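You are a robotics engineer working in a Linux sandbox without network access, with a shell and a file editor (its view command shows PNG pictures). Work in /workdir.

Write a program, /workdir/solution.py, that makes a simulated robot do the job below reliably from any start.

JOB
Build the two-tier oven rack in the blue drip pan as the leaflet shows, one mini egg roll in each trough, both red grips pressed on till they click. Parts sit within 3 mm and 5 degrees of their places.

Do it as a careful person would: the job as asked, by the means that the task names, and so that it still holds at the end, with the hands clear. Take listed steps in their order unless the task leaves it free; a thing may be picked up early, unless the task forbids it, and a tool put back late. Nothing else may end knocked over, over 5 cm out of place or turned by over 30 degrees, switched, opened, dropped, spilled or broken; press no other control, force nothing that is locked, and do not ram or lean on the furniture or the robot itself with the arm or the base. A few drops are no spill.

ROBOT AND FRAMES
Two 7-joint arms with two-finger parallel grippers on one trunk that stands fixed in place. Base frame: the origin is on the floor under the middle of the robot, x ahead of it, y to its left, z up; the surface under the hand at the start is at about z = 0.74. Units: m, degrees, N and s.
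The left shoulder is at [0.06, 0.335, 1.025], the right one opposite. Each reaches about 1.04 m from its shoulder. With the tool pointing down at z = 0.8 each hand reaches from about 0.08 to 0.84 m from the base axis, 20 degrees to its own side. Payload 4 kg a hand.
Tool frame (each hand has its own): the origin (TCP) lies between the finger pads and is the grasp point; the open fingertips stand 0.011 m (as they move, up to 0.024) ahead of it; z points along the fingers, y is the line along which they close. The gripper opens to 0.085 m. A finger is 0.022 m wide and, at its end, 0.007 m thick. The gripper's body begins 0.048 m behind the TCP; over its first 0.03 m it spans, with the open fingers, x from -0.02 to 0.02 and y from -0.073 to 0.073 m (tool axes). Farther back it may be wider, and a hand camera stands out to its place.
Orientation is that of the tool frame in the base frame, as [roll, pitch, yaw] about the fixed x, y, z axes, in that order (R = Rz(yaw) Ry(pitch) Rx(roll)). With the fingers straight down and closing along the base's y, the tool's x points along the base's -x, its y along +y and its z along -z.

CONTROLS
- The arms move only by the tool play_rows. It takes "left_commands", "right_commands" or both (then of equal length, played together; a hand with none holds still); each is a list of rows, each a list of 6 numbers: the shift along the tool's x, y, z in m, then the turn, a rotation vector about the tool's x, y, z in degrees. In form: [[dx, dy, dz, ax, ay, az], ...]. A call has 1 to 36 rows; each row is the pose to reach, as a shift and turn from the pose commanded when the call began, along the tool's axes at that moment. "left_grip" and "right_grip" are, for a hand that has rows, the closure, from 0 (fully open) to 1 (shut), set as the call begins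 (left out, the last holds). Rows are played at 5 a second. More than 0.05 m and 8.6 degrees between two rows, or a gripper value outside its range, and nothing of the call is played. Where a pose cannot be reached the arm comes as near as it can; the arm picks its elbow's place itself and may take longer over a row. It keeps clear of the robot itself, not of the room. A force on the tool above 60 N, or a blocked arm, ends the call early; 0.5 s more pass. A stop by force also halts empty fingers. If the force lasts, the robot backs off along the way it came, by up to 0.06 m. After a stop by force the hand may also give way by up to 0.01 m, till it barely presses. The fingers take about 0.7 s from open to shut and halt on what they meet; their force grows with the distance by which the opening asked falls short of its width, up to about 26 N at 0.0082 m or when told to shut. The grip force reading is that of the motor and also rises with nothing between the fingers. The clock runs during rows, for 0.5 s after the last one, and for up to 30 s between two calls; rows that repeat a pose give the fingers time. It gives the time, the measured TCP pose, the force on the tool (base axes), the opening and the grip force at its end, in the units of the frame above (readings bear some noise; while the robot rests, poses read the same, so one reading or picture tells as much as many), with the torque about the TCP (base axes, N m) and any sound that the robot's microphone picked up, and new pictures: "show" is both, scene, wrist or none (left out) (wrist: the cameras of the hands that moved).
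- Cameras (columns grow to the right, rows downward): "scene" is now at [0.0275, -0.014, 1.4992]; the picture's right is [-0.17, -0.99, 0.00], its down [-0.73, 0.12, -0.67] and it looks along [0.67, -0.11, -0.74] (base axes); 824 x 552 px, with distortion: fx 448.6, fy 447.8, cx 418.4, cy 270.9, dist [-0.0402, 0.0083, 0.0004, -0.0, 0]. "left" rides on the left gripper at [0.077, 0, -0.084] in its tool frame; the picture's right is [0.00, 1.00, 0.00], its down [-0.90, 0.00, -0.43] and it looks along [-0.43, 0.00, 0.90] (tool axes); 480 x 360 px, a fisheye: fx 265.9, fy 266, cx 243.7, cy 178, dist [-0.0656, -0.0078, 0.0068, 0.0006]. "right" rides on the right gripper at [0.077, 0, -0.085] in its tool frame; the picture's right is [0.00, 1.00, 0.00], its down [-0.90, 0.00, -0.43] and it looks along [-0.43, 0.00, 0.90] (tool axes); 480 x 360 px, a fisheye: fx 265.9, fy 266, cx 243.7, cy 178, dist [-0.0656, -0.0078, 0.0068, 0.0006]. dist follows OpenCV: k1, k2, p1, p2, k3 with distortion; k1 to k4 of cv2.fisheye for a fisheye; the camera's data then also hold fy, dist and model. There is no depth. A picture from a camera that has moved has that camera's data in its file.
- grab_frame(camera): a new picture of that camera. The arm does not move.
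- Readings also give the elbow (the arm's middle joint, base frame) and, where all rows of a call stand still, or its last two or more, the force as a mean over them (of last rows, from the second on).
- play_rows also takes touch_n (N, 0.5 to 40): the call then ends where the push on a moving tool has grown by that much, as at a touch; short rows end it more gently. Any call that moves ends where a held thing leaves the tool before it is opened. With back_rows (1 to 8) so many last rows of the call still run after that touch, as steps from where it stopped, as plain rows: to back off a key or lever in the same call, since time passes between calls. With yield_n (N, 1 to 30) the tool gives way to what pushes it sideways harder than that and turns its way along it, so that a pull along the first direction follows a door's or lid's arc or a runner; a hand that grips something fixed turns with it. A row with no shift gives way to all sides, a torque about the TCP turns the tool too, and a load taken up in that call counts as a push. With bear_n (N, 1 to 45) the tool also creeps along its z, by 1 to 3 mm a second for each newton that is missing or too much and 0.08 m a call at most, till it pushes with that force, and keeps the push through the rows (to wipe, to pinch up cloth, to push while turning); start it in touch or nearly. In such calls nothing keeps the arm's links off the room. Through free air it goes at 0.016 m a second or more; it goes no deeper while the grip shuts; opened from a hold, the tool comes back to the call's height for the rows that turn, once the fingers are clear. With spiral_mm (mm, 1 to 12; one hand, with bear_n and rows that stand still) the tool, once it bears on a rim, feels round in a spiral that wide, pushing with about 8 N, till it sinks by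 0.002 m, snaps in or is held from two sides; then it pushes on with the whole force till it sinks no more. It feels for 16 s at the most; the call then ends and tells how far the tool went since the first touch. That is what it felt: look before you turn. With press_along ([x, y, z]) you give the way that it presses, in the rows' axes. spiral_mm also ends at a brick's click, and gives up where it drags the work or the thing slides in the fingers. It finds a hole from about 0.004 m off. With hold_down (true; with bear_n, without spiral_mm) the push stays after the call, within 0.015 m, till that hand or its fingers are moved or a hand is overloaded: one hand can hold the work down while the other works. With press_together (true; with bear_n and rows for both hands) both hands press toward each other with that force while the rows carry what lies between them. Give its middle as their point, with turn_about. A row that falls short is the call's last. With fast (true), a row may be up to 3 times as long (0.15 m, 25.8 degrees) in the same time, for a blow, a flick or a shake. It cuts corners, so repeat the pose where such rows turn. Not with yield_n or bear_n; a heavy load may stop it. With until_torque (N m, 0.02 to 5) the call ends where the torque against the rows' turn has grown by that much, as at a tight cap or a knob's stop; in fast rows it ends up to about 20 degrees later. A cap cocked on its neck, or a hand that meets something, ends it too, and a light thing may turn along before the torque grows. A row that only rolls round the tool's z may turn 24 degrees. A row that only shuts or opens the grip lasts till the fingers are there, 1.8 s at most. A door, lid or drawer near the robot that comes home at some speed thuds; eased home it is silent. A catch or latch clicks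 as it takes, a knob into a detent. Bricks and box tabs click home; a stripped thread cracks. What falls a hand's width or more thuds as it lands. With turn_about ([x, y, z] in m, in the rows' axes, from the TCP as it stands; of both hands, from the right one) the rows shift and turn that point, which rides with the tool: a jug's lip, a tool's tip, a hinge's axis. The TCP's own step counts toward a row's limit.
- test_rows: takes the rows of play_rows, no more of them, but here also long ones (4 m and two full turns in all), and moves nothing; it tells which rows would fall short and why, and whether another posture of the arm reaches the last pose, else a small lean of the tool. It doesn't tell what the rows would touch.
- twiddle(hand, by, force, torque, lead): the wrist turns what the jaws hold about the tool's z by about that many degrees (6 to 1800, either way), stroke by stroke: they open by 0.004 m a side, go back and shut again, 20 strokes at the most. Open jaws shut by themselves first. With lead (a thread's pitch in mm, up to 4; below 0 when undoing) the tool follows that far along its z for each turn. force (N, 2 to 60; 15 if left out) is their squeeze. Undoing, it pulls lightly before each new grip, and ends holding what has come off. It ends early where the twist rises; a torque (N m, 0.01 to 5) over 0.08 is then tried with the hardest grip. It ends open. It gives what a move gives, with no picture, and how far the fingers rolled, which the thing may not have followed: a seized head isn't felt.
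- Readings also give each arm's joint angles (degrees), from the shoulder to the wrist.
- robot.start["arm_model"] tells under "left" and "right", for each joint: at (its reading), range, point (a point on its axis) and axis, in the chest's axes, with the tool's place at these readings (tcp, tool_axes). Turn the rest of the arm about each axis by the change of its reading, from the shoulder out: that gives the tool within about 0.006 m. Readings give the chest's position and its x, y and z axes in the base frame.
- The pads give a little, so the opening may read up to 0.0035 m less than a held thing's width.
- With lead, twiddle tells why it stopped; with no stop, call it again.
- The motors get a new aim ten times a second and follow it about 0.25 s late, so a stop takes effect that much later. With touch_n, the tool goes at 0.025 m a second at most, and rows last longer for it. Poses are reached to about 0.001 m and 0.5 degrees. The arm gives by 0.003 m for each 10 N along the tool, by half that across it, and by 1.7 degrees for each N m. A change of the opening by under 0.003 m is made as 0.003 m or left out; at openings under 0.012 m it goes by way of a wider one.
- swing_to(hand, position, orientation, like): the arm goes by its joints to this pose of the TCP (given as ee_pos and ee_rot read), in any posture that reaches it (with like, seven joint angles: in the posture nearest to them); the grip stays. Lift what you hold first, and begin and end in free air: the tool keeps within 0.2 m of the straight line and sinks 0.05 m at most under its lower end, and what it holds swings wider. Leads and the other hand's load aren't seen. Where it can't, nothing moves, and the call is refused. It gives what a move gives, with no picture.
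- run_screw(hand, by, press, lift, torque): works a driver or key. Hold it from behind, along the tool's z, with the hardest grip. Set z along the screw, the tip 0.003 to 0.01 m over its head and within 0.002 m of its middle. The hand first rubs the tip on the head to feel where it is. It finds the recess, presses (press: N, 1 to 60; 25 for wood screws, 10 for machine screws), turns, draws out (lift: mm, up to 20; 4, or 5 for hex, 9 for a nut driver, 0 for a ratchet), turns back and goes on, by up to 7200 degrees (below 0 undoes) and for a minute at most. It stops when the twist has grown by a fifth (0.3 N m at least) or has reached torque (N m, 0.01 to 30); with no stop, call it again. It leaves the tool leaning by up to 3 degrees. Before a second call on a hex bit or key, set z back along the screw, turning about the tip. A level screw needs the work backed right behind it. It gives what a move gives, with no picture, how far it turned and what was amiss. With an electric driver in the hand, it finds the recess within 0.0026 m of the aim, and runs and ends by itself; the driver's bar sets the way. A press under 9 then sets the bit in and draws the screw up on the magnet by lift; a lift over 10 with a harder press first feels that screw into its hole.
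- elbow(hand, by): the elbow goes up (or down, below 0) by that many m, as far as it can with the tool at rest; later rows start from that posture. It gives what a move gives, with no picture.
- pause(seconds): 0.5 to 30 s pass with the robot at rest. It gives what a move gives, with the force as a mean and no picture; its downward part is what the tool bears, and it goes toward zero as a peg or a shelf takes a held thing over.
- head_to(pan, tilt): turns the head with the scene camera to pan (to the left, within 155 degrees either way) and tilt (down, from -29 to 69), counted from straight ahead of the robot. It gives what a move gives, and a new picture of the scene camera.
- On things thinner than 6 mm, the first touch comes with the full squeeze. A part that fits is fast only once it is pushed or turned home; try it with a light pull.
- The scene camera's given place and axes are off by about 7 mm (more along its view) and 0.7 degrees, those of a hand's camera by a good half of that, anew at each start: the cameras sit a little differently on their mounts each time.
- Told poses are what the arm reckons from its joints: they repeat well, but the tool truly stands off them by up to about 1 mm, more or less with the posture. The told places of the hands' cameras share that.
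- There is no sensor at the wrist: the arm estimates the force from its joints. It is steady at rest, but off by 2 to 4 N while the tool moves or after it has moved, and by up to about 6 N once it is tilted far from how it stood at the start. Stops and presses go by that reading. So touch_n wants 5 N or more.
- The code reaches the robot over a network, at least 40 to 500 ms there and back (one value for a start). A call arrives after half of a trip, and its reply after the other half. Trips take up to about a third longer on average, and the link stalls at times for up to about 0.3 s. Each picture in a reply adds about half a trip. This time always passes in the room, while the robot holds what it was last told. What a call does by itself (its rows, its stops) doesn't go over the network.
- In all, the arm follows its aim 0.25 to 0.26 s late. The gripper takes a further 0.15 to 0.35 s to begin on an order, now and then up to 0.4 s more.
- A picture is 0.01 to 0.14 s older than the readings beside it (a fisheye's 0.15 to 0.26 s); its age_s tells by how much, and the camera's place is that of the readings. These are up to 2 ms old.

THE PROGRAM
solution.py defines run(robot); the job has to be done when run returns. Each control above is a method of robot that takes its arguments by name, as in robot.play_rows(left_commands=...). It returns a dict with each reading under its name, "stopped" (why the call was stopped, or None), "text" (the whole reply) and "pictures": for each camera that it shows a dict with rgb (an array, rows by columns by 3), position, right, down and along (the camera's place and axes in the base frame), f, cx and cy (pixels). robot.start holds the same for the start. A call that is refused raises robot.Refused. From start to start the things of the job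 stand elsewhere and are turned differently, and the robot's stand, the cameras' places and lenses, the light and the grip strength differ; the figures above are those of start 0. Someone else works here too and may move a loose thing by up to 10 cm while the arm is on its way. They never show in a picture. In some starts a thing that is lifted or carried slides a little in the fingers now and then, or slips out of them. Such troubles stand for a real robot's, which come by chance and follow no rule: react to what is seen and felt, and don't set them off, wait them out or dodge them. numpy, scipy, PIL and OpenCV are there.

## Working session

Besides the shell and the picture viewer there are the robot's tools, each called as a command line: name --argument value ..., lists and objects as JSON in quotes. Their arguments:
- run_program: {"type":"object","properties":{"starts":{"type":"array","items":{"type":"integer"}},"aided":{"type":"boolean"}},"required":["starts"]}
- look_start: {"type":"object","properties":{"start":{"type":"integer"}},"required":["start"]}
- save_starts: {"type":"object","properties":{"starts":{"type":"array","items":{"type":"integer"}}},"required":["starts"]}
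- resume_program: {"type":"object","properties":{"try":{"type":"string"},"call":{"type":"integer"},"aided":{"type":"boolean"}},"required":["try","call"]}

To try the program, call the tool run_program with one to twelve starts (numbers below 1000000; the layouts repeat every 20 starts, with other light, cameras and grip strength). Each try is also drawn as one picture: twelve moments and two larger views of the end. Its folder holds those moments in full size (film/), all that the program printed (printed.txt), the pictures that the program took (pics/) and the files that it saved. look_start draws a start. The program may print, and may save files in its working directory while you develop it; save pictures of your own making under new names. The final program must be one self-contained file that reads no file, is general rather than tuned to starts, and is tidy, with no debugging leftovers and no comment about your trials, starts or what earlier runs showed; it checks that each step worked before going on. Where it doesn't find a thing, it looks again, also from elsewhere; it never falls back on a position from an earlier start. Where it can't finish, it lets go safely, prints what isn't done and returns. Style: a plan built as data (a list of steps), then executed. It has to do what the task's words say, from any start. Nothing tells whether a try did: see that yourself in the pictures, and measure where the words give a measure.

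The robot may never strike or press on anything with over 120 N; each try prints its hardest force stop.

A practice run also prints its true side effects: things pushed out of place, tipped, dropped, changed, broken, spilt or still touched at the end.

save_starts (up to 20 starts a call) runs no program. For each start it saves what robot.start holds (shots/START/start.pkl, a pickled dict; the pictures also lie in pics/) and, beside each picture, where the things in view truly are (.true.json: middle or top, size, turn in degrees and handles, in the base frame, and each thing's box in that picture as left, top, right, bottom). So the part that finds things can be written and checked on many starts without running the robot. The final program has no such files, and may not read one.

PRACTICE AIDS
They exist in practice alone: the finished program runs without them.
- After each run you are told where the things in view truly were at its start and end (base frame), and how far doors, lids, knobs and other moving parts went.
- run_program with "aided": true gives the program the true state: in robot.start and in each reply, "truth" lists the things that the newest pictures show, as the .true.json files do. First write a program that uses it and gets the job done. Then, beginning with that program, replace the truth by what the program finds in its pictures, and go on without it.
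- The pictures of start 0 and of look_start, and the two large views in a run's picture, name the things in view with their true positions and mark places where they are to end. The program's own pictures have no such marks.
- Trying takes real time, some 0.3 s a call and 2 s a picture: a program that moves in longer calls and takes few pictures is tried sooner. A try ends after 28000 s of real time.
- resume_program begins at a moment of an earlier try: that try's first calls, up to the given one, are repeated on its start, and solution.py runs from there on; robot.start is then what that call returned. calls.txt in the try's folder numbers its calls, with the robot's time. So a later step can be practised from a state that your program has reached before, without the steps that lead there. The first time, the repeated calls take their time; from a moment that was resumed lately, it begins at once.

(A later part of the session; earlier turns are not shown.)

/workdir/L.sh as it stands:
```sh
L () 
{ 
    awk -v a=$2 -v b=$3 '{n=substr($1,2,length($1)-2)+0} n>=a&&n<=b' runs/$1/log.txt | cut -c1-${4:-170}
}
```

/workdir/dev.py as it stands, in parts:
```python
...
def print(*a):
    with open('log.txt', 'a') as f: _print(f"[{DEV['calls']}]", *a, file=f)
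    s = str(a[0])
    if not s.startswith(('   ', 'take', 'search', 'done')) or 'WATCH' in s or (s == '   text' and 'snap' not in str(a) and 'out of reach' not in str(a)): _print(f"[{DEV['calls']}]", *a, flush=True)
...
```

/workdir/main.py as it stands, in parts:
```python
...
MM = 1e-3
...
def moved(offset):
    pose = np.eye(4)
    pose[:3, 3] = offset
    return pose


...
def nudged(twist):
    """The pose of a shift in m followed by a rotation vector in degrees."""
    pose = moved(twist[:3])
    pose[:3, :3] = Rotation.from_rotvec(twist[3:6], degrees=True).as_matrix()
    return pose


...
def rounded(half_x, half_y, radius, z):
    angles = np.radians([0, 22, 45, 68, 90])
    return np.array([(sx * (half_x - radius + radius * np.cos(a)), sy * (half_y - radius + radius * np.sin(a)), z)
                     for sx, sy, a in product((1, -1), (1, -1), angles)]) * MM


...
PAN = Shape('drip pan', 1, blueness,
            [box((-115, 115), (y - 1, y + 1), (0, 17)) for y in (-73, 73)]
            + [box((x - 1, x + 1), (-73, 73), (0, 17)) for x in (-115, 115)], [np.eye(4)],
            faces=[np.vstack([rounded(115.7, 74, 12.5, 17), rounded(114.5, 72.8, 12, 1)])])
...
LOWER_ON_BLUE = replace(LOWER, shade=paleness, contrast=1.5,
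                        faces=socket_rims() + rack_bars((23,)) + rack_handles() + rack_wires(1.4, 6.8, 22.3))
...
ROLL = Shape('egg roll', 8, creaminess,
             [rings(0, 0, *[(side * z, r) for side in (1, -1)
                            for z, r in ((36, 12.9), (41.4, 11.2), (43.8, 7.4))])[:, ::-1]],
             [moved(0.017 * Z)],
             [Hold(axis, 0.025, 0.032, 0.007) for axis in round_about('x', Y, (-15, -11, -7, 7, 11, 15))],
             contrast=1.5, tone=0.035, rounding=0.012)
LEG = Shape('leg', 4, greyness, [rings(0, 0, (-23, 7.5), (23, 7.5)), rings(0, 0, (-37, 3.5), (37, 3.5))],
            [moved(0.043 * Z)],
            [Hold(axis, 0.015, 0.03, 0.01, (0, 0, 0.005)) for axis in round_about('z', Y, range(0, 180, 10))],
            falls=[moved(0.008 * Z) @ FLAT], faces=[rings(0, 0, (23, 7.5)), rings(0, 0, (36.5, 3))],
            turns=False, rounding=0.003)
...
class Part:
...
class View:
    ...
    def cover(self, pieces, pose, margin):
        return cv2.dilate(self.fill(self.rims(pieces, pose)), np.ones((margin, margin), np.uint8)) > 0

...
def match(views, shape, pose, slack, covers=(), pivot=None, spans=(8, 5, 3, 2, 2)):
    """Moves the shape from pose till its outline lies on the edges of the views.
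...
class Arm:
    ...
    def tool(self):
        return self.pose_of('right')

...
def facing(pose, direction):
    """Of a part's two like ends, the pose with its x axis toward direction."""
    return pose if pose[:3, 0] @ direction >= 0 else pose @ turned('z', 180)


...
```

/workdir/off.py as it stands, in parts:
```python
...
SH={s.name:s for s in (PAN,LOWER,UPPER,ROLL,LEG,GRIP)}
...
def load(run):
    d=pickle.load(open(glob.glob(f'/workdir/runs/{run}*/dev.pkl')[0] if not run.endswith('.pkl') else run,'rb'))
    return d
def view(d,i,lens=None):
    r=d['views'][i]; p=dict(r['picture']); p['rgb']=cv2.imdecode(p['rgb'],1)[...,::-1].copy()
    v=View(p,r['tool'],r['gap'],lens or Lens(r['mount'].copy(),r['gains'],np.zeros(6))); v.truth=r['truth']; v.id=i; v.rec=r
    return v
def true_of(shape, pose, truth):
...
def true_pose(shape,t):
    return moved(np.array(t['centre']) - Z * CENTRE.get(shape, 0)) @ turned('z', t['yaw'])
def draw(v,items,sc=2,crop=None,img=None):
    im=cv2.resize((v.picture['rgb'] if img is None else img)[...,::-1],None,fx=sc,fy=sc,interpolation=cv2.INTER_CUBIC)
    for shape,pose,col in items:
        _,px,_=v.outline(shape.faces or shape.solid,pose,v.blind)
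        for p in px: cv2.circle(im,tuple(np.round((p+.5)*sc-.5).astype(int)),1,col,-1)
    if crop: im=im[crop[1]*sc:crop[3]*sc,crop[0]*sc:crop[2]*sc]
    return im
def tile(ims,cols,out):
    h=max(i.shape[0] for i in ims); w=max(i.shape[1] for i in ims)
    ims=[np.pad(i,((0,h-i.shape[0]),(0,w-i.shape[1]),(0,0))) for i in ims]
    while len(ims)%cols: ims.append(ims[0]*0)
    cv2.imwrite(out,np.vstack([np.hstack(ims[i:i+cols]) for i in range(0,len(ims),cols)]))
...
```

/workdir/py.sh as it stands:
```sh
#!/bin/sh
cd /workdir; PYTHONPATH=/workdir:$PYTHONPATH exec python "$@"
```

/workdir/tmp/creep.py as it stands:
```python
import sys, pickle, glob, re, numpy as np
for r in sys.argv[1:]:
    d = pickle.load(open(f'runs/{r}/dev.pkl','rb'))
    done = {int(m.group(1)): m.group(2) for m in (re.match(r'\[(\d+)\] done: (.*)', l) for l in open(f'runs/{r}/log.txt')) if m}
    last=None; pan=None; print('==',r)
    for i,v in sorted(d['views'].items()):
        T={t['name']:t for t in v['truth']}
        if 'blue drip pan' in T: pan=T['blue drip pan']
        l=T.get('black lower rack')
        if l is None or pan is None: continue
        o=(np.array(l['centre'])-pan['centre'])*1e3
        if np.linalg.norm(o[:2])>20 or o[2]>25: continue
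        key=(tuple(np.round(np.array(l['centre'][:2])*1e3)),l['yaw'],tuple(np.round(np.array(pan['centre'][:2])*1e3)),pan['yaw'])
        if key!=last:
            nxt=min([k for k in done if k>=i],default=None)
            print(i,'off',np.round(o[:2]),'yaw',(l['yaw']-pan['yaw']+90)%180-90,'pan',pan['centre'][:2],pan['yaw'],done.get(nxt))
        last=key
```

View /workdir/tmp/v.png

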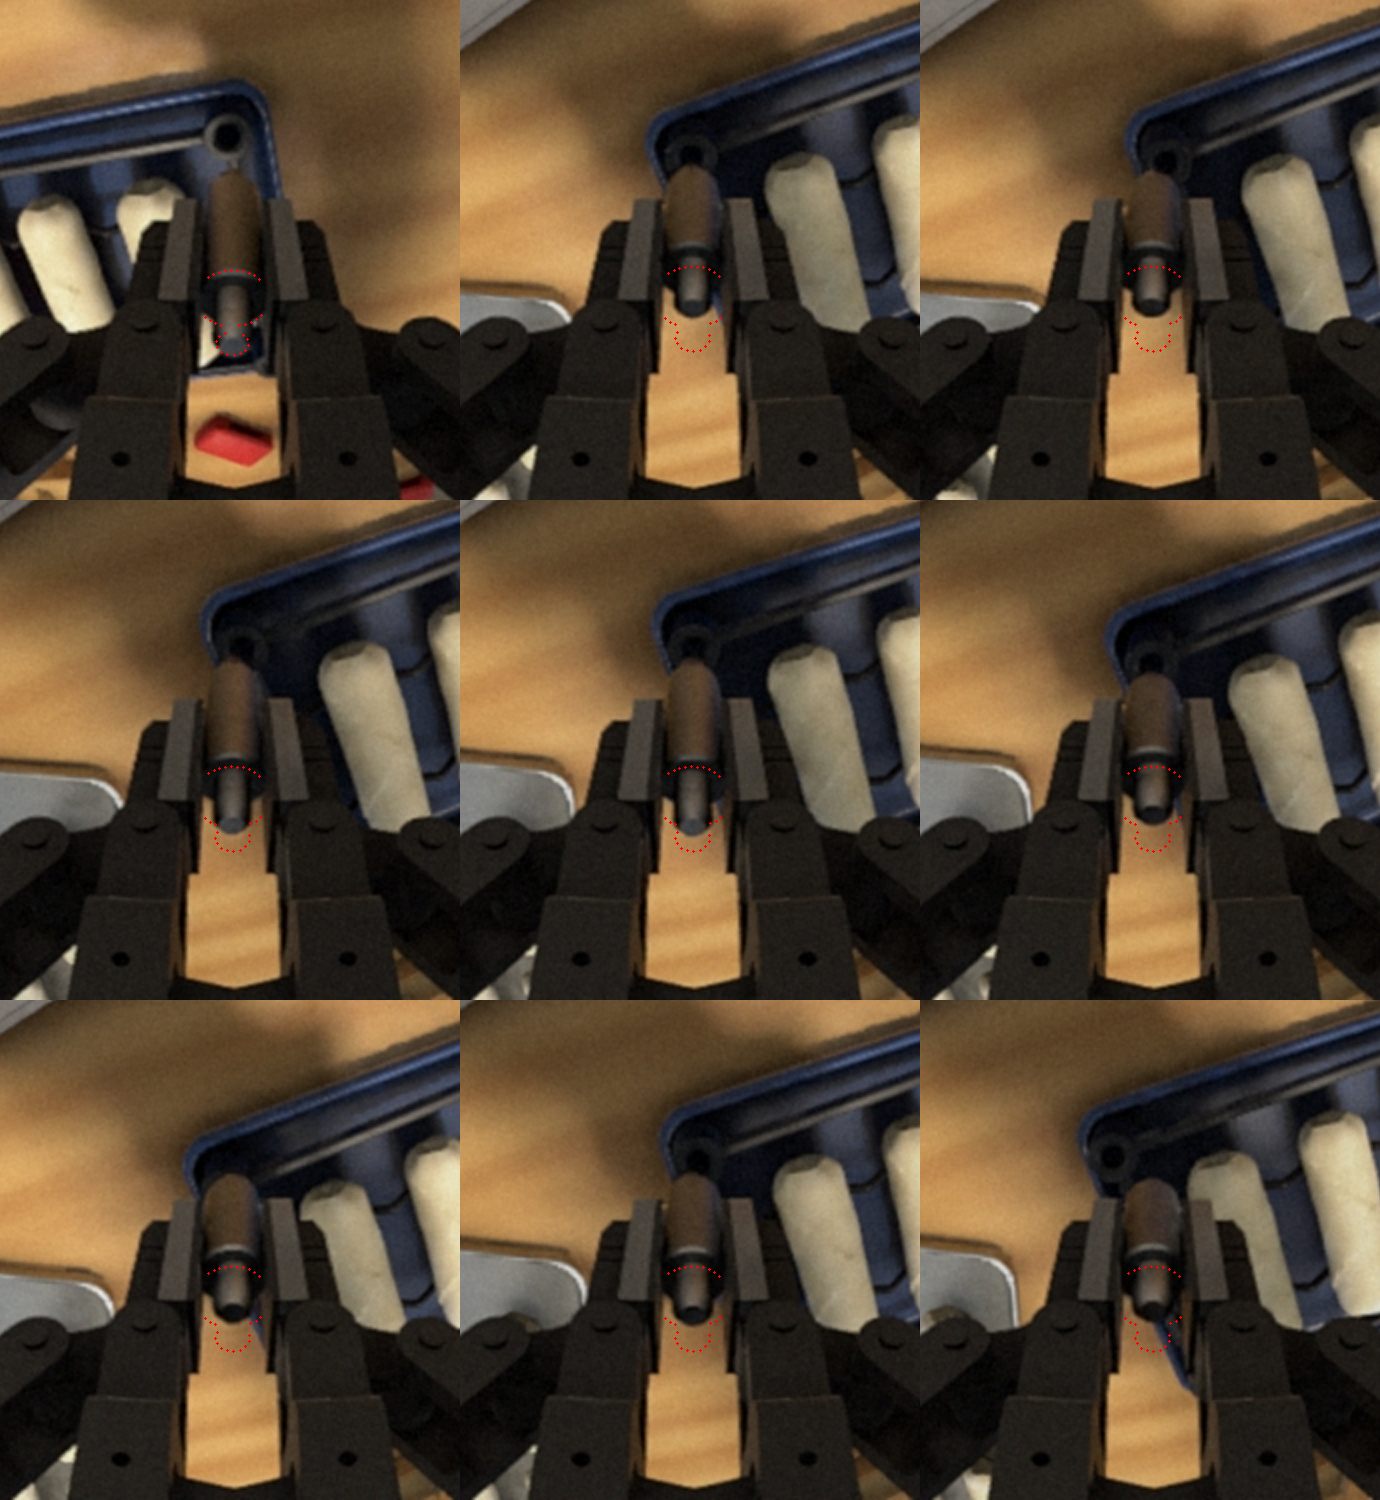

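```bash
cd /workdir; source L.sh; L 038_start25 172 186 130; ./py.sh tmp/creep.py 038_start21 | cut -c1-130; cat > tmp/axial.py <<'EOF'
from off import *
import collections
res=collections.defaultdict(list)
SP={'std':(8,5,3,2,2),'wide':(16,12,8,5,3,2,2)}
for r in ['038_start20','038_start22','038_start25','037_start8']:
    d=load(r); n=0
    for c in d['cases']:
        if c['shape']=='egg roll' and len(c['views'])==1 and c['pivot'] is None and c['out'][1]>.6 and c['slack'][0]>.0025:
            n+=1
            if n%2: continue
            v=view(d,c['views'][0]); cov=[Part(SH[a],p) for a,p in c['covers']]; P=c['out'][0]
            kind='pick' if c['slack'][0]>.005 else 'check'
            res[kind,'share',0].append(c['out'][1])
            for s in (-20,-10,-5,5,10,20):
                for name,sp in SP.items():
                    m=match([v],ROLL,P@moved(s*MM*X),c['slack'],cov,spans=sp); e=norm(m.pose[:3,3]-P[:3,3])*1e3
                    res[kind,name,abs(s)].append((e,m.share))
for k,v in sorted(res.items()):
    A=np.array(v)
    if k[1]=='share': print(k,np.percentile(A,(0,5,50))); continue
    bad=A[A[:,0]>1.2]; print(k,len(A),'not converged',len(bad),'shares',np.percentile(bad[:,1],(0,50,100)) if len(bad) else '')
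EOF
./py.sh tmp/axial.py
```

```text
[174]    fit drip pan  0.96/1 moved 1.9 0.7 (-1.1 0.1 0.0|-0.1 t0)
[174]    fit lower rack  0.85/1 moved 1.6 0.9 (-0.4 -0.6 -0.0|0.3 t0)
[174]    fit leg  0.50/1 moved 1.4 0.0 (0.8 0.4 -0.0|0.0 t0)
[176]    fit leg  0.47/1 moved 3.0 0.0 (0.2 4.5 -0.0|0.0 t0)
[176] leg into the socket at -100, 58 mm: the leg is not where it was
[184] search leg 3 missing 0 (97.3 -45.5 -36.1|0.0 t0) cpu 28
== 038_start21
57 off [1. 0.] yaw 1.0 pan [0.633, -0.178] -99.0 lower rack into the pan
59 off [0. 0.] yaw 1.0 pan [0.633, -0.178] -99.0 lower rack into the pan
131 off [-1.  1.] yaw 1.0 pan [0.633, -0.178] -99.0 leg into the socket at 100, 58 mm
133 off [-2.  1.] yaw 0.0 pan [0.632, -0.177] -99.0 leg into the socket at 100, 58 mm
135 off [-2.  2.] yaw -1.0 pan [0.631, -0.177] -99.0 leg into the socket at 100, 58 mm
139 off [-1.  1.] yaw -1.0 pan [0.629, -0.176] -100.0 leg into the socket at 100, 58 mm
156 off [-1.  0.] yaw -1.0 pan [0.629, -0.176] -100.0 leg into the socket at -100, 58 mm
160 off [-1. -1.] yaw -1.0 pan [0.629, -0.176] -100.0 leg into the socket at -100, 58 mm
191 off [ 0. -1.] yaw 0.0 pan [0.63, -0.176] -100.0 leg into the socket at 100, -58 mm
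('check', 'share', 0) [0.79 0.81 0.94]
('check', 'std', 5) 96 not converged 14 shares [0.66 0.74 0.91]
('check', 'std', 10) 96 not converged 96 shares [0.5  0.73 0.89]
('check', 'std', 20) 96 not converged 96 shares [0.44 0.66 0.92]
('check', 'wide', 5) 96 not converged 9 shares [0.51 0.63 0.89]
('check', 'wide', 10) 96 not converged 24 shares [0.51 0.7  0.91]
('check', 'wide', 20) 96 not converged 89 shares [0.46 0.68 0.92]
('pick', 'share', 0) [0.97 0.97 0.97]
('pick', 'std', 5) 2 not converged 0 shares 
('pick', 'std', 10) 2 not converged 2 shares [0.76 0.76 0.76]
('pick', 'std', 20) 2 not converged 2 shares [0.55 0.57 0.6 ]
('pick', 'wide', 5) 2 not converged 0 shares 
('pick', 'wide', 10) 2 not converged 0 shares 
('pick', 'wide', 20) 2 not converged 2 shares [0.6  0.6  0.61]
```

```bash
cd /workdir; source L.sh; L 038_start21 126 140 130; cat > tmp/a.py <<'EOF'
from off import *
ims=[]
d=load('038_start21')
for c in d['cases']:
    if c['shape']=='lower rack' and len(c['views'])==1 and 126<=c['views'][0]<=139:
        v=view(d,c['views'][0]); t=next(t for t in v.truth if 'lower' in t['name'])
        ims.append(draw(v,[(LOWER_ON_BLUE,c['out'][0],(0,0,255))],2,(0,0,480,300)))
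d=load('038_start25')
for c in d['cases']:
    if c['shape']=='leg' and len(c['views'])==1 and 174<=c['views'][0]<=176:
        v=view(d,c['views'][0]); ims.append(draw(v,[(LEG,c['out'][0],(0,0,255))],4,(120,90,360,240)))
tile(ims[:3]+ims[-3:],2,'tmp/v.png')
EOF
./py.sh tmp/a.py
```

```text
[127]    load leg (1.0 0.1 -0.1|0.0 t0) gap 14.8 F 24.8
[127]    fit drip pan  0.90/1 moved 4.3 0.1 (-3.9 1.8 -0.0|0.4 t0)
[127]    fit lower rack  0.90/1 moved 4.0 0.1 (-0.0 0.9 -0.0|-0.3 t0)
[129]    lowered short -0.4 [-2.5, -2.1, 4.8] [-13.7, 61.4, -43.0, 63.3, 39.8, 68.9, -65.3]
[131]    fit drip pan  0.93/1 moved 1.9 0.0 (-5.7 2.4 -0.0|0.5 t0)
[131]    fit lower rack  0.92/1 moved 1.4 0.3 (0.4 -0.2 -0.0|-0.6 t0)
[133]    fit drip pan  0.89/1 moved 0.3 0.2 (-4.6 1.7 -0.0|0.2 t0)
[133]    fit lower rack  0.93/1 moved 3.0 0.6 (0.4 1.1 -0.0|-0.4 t0)
[135]    fit drip pan  0.90/1 moved 1.6 0.5 (-5.1 2.2 -0.0|-0.3 t0)
[135]    fit lower rack  0.88/1 moved 3.5 0.5 (0.1 1.5 -0.0|0.3 t0)
[136]    centred leg calls 7 lift 0.2 true [-2.  2.] -1.0 F [-2.5, -2.1, 4.8] [1.5, -1.0, -1.4]
[139]    fit drip pan  0.92/1 moved 0.5 0.5 (-2.6 1.1 -0.0|0.2 t0)
[139]    fit lower rack  0.91/1 moved 1.9 0.8 (0.1 1.0 -0.0|0.4 t0)
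[139]    fit leg  0.90/1 moved 0.8 0.0 (1.1 0.3 -0.0|0.0 t0)
[139] done: leg into the socket at 100, 58 mm
[139] take leg cost 0.1 [   0.48   -0.12    0.8     4.33   -2.5  -120.  ] -> [   0.7    -0.09    0.81    1.66   -4.71 -160.56]
```

View /workdir/tmp/v.png

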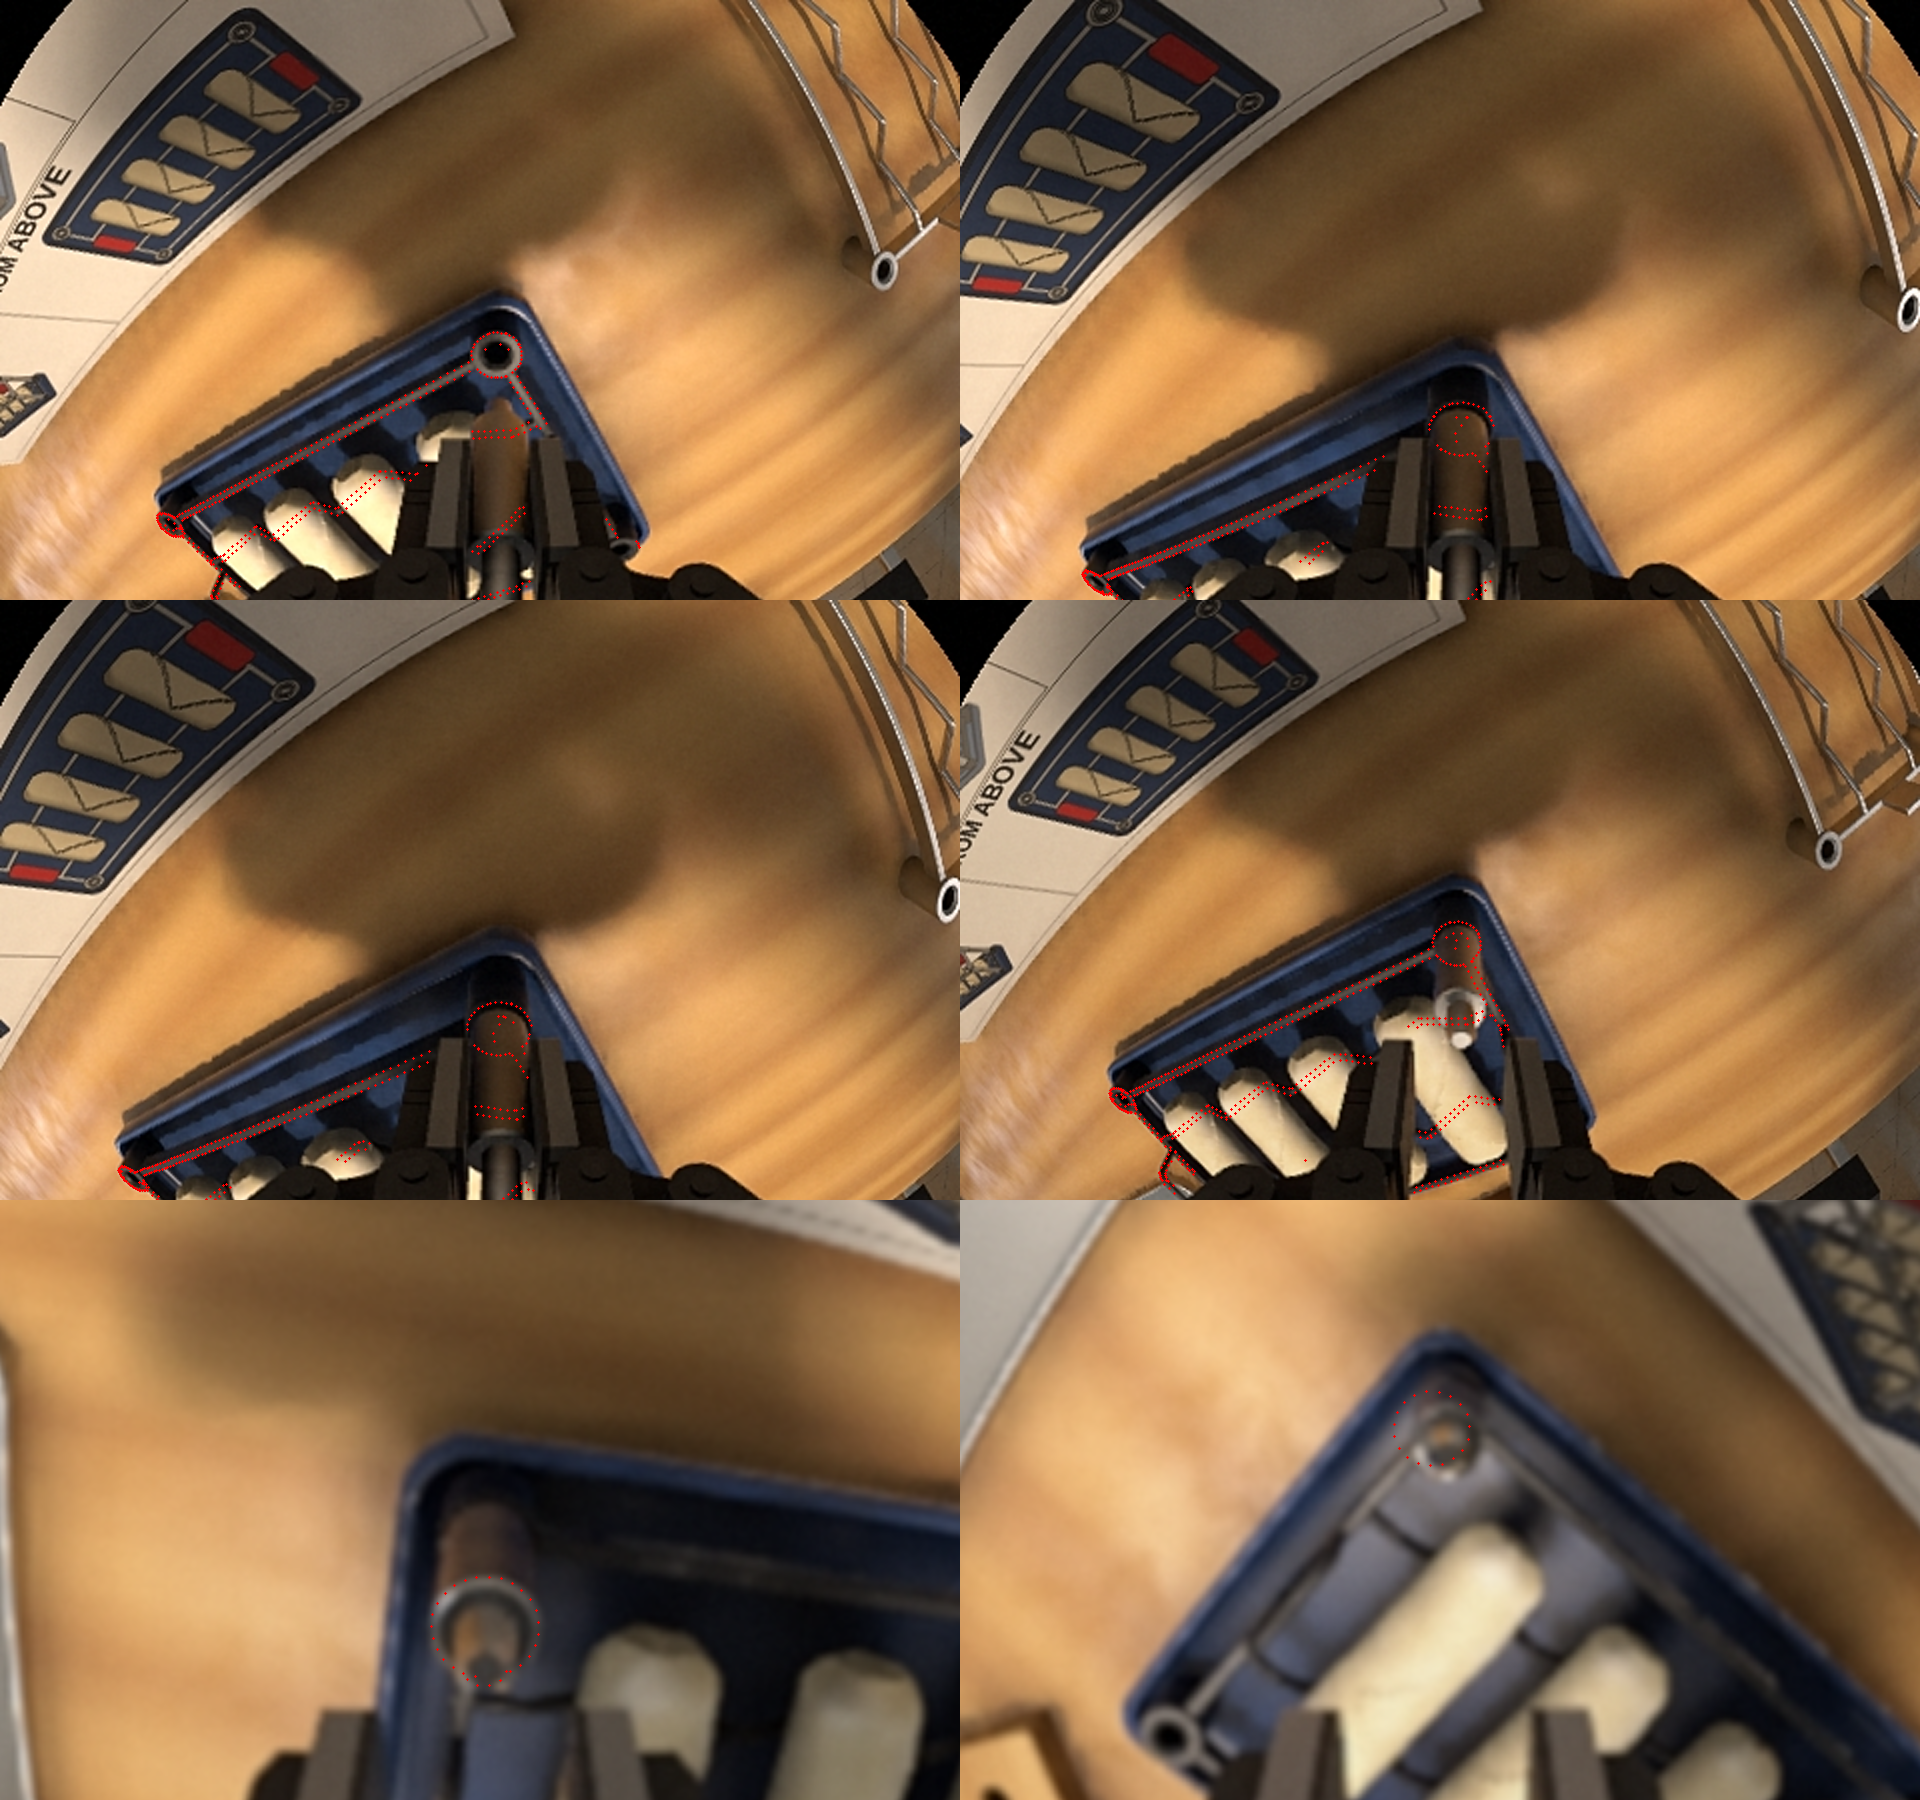

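```bash
cd /workdir; cat > tmp/pan.py <<'EOF'
from off import *
def ring(out,inn,z):
    def loop(hx,hy,r):
        a=np.radians([0,22,45,68,90]); P=[]
        for k,(sx,sy) in enumerate([(1,1),(-1,1),(-1,-1),(1,-1)]):
            P+=[(sx*(hx-r)+r*np.cos(t+k*np.pi/2),sy*(hy-r)+r*np.sin(t+k*np.pi/2),z) for t in a]
        return np.array(P)*MM
    A,B=loop(115.7+out,74+out,12.5+out),loop(115.7-inn,74-inn,12.5-inn)
    return [np.array([A[i-1],A[i],B[i-1],B[i]]) for i in range(len(A))]
VAR={'cur':PAN,'top':replace(PAN,faces=[rounded(115.7,74,12.5,17)]),
     'ring':replace(PAN,faces=ring(0,2.5,17)),'ringc':replace(PAN,faces=ring(0,2.5,17),contrast=1.0),
     'ring18':replace(PAN,faces=ring(0,2.5,17.7))}
exec(open('tmp/pan_var.py').read()) if glob.glob('tmp/pan_var.py') else None
res={k:[] for k in VAR}; ids=[]
for r in sorted(glob.glob('/workdir/runs/038_*'))[:7]+sorted(glob.glob('/workdir/runs/037_*')):
    d=load(r+'/dev.pkl'); C=d['cases']; n=0
    for k,c in enumerate(C):
        if c['shape']=='drip pan' and len(c['views'])==1:
            n+=1; V=d['views'][c['views'][0]]; e0=true_of(PAN,c['out'][0],V['truth'])
            if e0 is None or (n%4 and norm(e0[0])<2): continue
            v=view(d,c['views'][0]); cov=[Part(SH[a],p) for a,p in c['covers']]
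            for nm,p,b,h in V['parts']:
                if h: v.blind|=v.cover(SH[nm].solid,v.tool@V['in_hand'],5)
            P=facing(true_pose(PAN,e0[2]),c['pose'][:3,0])@nudged([*np.random.RandomState(k).uniform(-1,1,2)*MM,0,0,0,0]); ids.append((r[-11:],c['views'][0]))
            for name,S in VAR.items():
                m=match([v],S,P,c['slack'],cov); e=true_of(PAN,m.pose,V['truth']); res[name].append((*e[0][:2],e[1],m.share))
grp=np.array([i[0] for i in ids])
for k,v in res.items():
    A=np.array(v); B=A.copy()
    for g in set(grp): B[grp==g,:3]-=np.median(A[grp==g,:3],0)
    E=norm(B[:,:2],axis=1); print(k,len(A),'dev from run median: 50/90/97/max',np.percentile(E,(50,90,97,100)),'abs',np.percentile(norm(A[:,:2],axis=1),(50,97,100)),'yaw',np.percentile(abs(B[:,2]),(90,100)),'share',np.percentile(A[:,3],(0,5,50)),[ids[i] for i in np.argsort(-E)[:2]])
EOF
time ./py.sh tmp/pan.py
```

```text
cur 163 dev from run median: 50/90/97/max [0.87 3.02 3.71 4.24] abs [0.95 4.3  4.91] yaw [0.88 1.74] share [0.52 0.77 1.  ] [('038_start21', 131), ('038_start25', 142)]
top 163 dev from run median: 50/90/97/max [0.48 1.72 2.51 4.68] abs [0.79 2.76 4.99] yaw [0.49 1.54] share [0.69 0.85 1.  ] [('038_start20', 171), ('038_start19', 176)]
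ring 163 dev from run median: 50/90/97/max [ 0.64  1.34  2.26 11.33] abs [ 1.05  2.71 10.98] yaw [0.39 1.29] share [0.48 0.52 0.75] [('037_start13', 57), ('037_start16', 60)]
ringc 163 dev from run median: 50/90/97/max [ 0.59  1.43  4.67 14.82] abs [ 1.13  4.15 14.73] yaw [0.39 0.92] share [0.6  0.77 0.9 ] [('038_start24', 57), ('037_start13', 57)]
ring18 163 dev from run median: 50/90/97/max [ 0.72  1.53  4.66 17.14] abs [ 1.14  4.08 16.42] yaw [0.38 1.29] share [0.4  0.49 0.68] [('037_start16', 60), ('037_start13', 57)]
real	0m30.780s
user	0m30.721s
sys	0m0.200s
```

```bash
cd /workdir; ls; wc -l src/*.py; cat src/a_geometry.py src/b_shapes.py
```

```text
L.sh
__pycache__
dev.py
ed.py
exp_drop.py
exp_gap.py
exp_roll.py
exp_w2.py
exp_wedge.py
inj.py
main.py
mk.sh
mki.sh
off.py
pics
py.sh
runs
shots
solution.py
src
src_c4
src_c5
src_c6
start0
tmp
xlib.py
xvis.py
   83 src/a_geometry.py
  198 src/b_shapes.py
  228 src/c_vision.py
  198 src/d_arm.py
  272 src/e_bench.py
  429 src/f_job.py
 1408 total
"""Builds the two-tier egg roll rack in its drip pan with the right arm and that hand's camera.

Parts are found by matching their outlines to the camera's pictures. Every step of PLAN looks at its
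part, chooses a grasp that suits both ends of the move, seats the part by touch and looks at the result.
"""
from collections import Counter
from contextlib import suppress
from dataclasses import dataclass, replace
from functools import cache
from itertools import product, takewhile
from operator import itemgetter

import cv2
import numpy as np
from numpy.linalg import inv, norm
from scipy.linalg import block_diag
from scipy.spatial.transform import Rotation

MM = 1e-3
TABLE = 0.74
X, Y, Z = np.eye(3)


class Trouble(Exception):
    """Something did not go as planned; the step starts over from a fresh look."""


# ---------------------------------------------------------------- poses (4 x 4 matrices)

def moved(offset):
    pose = np.eye(4)
    pose[:3, 3] = offset
    return pose


def turned(axes, degrees):
    pose = np.eye(4)
    pose[:3, :3] = Rotation.from_euler(axes, degrees, degrees=True).as_matrix()
    return pose


def nudged(twist):
    """The pose of a shift in m followed by a rotation vector in degrees."""
    pose = moved(twist[:3])
    pose[:3, :3] = Rotation.from_rotvec(twist[3:6], degrees=True).as_matrix()
    return pose


def twist_of(pose):
    return np.r_[pose[:3, 3], Rotation.from_matrix(pose[:3, :3]).as_rotvec(degrees=True)]


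def carried(pose, points):
    return points @ pose[:3, :3].T + pose[:3, 3]


def raised(pose, height):
    return moved(height * Z) @ pose


def backed(tool, distance):
    return tool @ moved(-distance * Z)


def apart(a, b):
    """Distance in m and angle in degrees between two poses."""
    twist = twist_of(inv(a) @ b)
    return norm(twist[:3]), norm(twist[3:])


def close(a, b, distance, angle):
    return all(np.less(apart(a, b), (distance, angle)))


def near_angle(angle, middle):
    return (angle - middle + 180) % 360 - 180 + middle


def beyond(value, low, high, scale):
    """A cost that is zero between low and high and reaches one at scale outside them."""
    return (np.maximum(0, np.maximum(low - value, value - high)) / scale) ** 2


# ---------------------------------------------------------------- shapes (convex pieces, given in mm)

def box(xs, ys, zs):
    return np.array(list(product(xs, ys, zs))) * MM


def rings(x, y, *levels):
    """Upright circles about (x, y), one for each (z, radius)."""
    angles = np.radians(np.arange(0, 360, 18))
    return np.array([(x + r * np.cos(a), y + r * np.sin(a), z) for z, r in levels for a in angles]) * MM


def rounded(half_x, half_y, radius, z):
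    angles = np.radians([0, 22, 45, 68, 90])
    return np.array([(sx * (half_x - radius + radius * np.cos(a)), sy * (half_y - radius + radius * np.sin(a)), z)
                     for sx, sy, a in product((1, -1), (1, -1), angles)]) * MM


def wire(corners, radius):
    """One piece for each straight stretch of a bent wire."""
    corners = np.array(corners, float)
    pieces = []
    for start, end in zip(corners, corners[1:]):
        section = Rotation.align_vectors([end - start], [Z])[0].apply(rings(0, 0, (0, radius))[::2])
        pieces.append(np.vstack([section + start * MM, section + end * MM]))
    return pieces


SOCKETS = [(100, 58), (-100, 58), (-100, -58), (100, -58)]


def rack_bars(levels, inner=0):
    sides = [box((-100, 100), (y - 1.6, y + 1.6), levels) for y in (-58, 58)]
    return sides + [box((x - 1.6, x + 1.6), (np.sign(y) * inner, y), levels) for x, y in SOCKETS]


def rack_wires(radius, low, high):
    xs = [-100, *range(-88, 89, 22), 100]
    return [piece for y in (-25, 25)
            for piece in wire([(x, y, low if x % 44 == 22 else high) for x in xs], radius)]


def rack_body():
    sockets = [rings(x, y, (0, 8.7), (25.5, 8.7)) for x, y in SOCKETS]
    return sockets + rack_bars((15, 23.3)) + rack_wires(1.6, 6.5, 22)


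def rack_handles():
    loop = [(-15.6, 23), (-15.6, 40.6), (-12.6, 43.6), (12.6, 43.6), (15.6, 40.6), (15.6, 23)]
    return [piece for x in (-100, 100) for piece in wire([(x, y, z) for y, z in loop], 1.6)]


def socket_rims():
    return [np.array([(x + r * np.cos(a), y + r * np.sin(a), 25.3) for r in (4.4, 8.7)
                      for a in np.radians(start + np.array([0, 20, 40]))]) * MM
            for x, y in SOCKETS for start in range(0, 360, 40)]


def rack_tabs(levels):
    return [box((x - 1.6, x + 1.6), (-12, 12), levels) for x in (-100, 100)]


def fingertip(gap):
    """How far the fingertips stand ahead of the TCP at this opening."""
    return 0.011 + 0.935 * (np.sqrt(0.05715 ** 2 - (gap / 2 - 0.0049) ** 2) - 0.04304)


def finger_pieces(gap):
    half, tip = gap / 2 / MM, fingertip(gap) / MM
    links = [[(11, 0, 7.5, tip), (11, 0, 7.5, tip - 38)],
             [(7, 6, 10, tip - 9), (7, 6, 14, tip - 42)],
             [(16, 1, 14, tip - 41), (20, 7 - half, 24 - half, -92)],
             [(14, 12, 31, tip - 45), (14, 12, 33, tip - 56), (14, 30 - half, 70 - half, -78)]]
    return [np.vstack([box((-x, x), (side * (half + inner), side * (half + outer)), (z,))
                       for x, inner, outer, z in link]) for side in (1, -1) for link in links]


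PALM = box((-28, 28), (-40, 40), (-64, -90))
BODY = np.vstack([PALM, rings(0, 0, *[(z, 46) for z in (-100, -130, -180, -240, -310)])[::2],
                  box((66, 88), (-13, 0, 13), (-80, -90)), box((76, 99), (-13, 0, 13), (-101, -112)),
                  box((65, 88), (-46, -23, 0, 23, 46), (-138, -178))])

# Each shade is high on its part and low on whatever the part may lie on.
WOOD = np.array([190.0, 148.0, 99.0])


def blueness(r, g, b):
    return b - r


def blackness(r, g, b):
    return np.minimum(np.minimum(r, g), b) - 1.5 * np.maximum(np.maximum(r, g), b)


def paleness(r, g, b):
    return -abs(r - b)


def greyness(r, g, b):
    return 2 * (b - 0.52 * r)


def redness(r, g, b):
    return r + b - 2 * g


def creaminess(r, g, b):
    return 3 * np.minimum(g - 0.78 * r, g - b)


@dataclass(frozen=True)
class Hold:
    """One way to take a part: the jaws close along axis, their tips depth past point."""
    axis: tuple
    width: float
    opening: float
    depth: float
    point: tuple = (0, 0, 0)


def round_about(axis, first, angles):
    return [tuple(turned(axis, angle)[:3, :3] @ first) for angle in angles]


@dataclass(frozen=True, eq=False)
class Shape:
    name: str
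    count: int
    shade: callable
    solid: list              # pieces that fill the part
    rests: list              # poses in which it may be laid out, above the table
    holds: list = ()
    falls: list = ()         # further poses in which it may lie after a fall
    faces: list = None       # pieces that show its shade, where the rest only mirrors the room
    contrast: float = 0.0    # how much a step in brightness, up or down, counts as its edge
    tone: float = -np.inf    # the least shade inside its outline, where others share that outline
    turns: bool = True       # whether its outline shows how it is turned
    rounding: float = 0.001
    standoff: float = 0.055  # how far the hand stays back to look at it


RACK_HOLDS = [Hold(tuple(Y), 0.054, 0.066, 0.014, (0, 0, 0.022))]
FLAT, ON_END = turned('y', 90), turned('x', 90)

PAN = Shape('drip pan', 1, blueness,
            [box((-115, 115), (y - 1, y + 1), (0, 17)) for y in (-73, 73)]
            + [box((x - 1, x + 1), (-73, 73), (0, 17)) for x in (-115, 115)], [np.eye(4)],
            faces=[np.vstack([rounded(115.7, 74, 12.5, 17), rounded(114.5, 72.8, 12, 1)])])
LOWER = Shape('lower rack', 1, blackness, rack_body() + rack_handles(), [np.eye(4)], RACK_HOLDS, standoff=0.11)
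LOWER_ON_BLUE = replace(LOWER, shade=paleness, contrast=1.5,
                        faces=socket_rims() + rack_bars((23,)) + rack_handles() + rack_wires(1.4, 6.8, 22.3))
UPPER = Shape('upper rack', 1, greyness, rack_body() + rack_tabs((23, 43)), [np.eye(4)], RACK_HOLDS, standoff=0.1,
              faces=[rings(x, y, (25.3, 8.9)) for x, y in SOCKETS] + rack_bars((22.8,), inner=12)
              + rack_wires(1.1, 7.3, 22.7) + rack_tabs((42.8,)))
ROLL = Shape('egg roll', 8, creaminess,
             [rings(0, 0, *[(side * z, r) for side in (1, -1)
                            for z, r in ((36, 12.9), (41.4, 11.2), (43.8, 7.4))])[:, ::-1]],
             [moved(0.017 * Z)],
             [Hold(axis, 0.025, 0.032, 0.007) for axis in round_about('x', Y, (-15, -11, -7, 7, 11, 15))],
             contrast=1.5, tone=0.035, rounding=0.012)
LEG = Shape('leg', 4, greyness, [rings(0, 0, (-23, 7.5), (23, 7.5)), rings(0, 0, (-37, 3.5), (37, 3.5))],
            [moved(0.043 * Z)],
            [Hold(axis, 0.015, 0.03, 0.01, (0, 0, 0.005)) for axis in round_about('z', Y, range(0, 180, 10))],
            falls=[moved(0.008 * Z) @ FLAT], faces=[rings(0, 0, (23, 7.5)), rings(0, 0, (36.5, 3))],
            turns=False, rounding=0.003)
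LEG_LYING = replace(LEG, shade=paleness, contrast=1.0, faces=None, turns=True)
GRIP = Shape('red grip', 2, redness,
             [np.vstack([rounded(4 + 4 * np.cos(a), 18 + 4 * np.cos(a), 4 * np.cos(a), side * (10 + 4 * np.sin(a)))
                         for side in (1, -1) for a in np.radians([0, 30, 60, 90])])],
             [moved(0.008 * Z) @ FLAT, moved(0.014 * Z), moved(0.022 * Z) @ ON_END],
             [Hold(tuple(X), 0.016, 0.03, 0.006), Hold(tuple(Y), 0.044, 0.056, 0.005),
              Hold(tuple(Z), 0.028, 0.04, 0.005)],
             rounding=0.004)
FRAMES = (PAN, LOWER, UPPER)


@dataclass(eq=False)
class Part:
    shape: Shape
    pose: np.ndarray
    base: 'Part' = None      # what it has been built on to
    snags: int = 0           # how often it has been tried

    @property
    def place(self):
        return self.pose[:3, 3]

    @property
    def looks(self):
        if self.shape is LEG and abs(self.pose[2, 2]) < 0.8:
            return LEG_LYING
        return LOWER_ON_BLUE if self.shape is LOWER and self.place[2] > TABLE + 0.002 else self.shape

    @property
    def bottom(self):
        return carried(self.pose, np.vstack(self.shape.solid))[:, 2].min()
```

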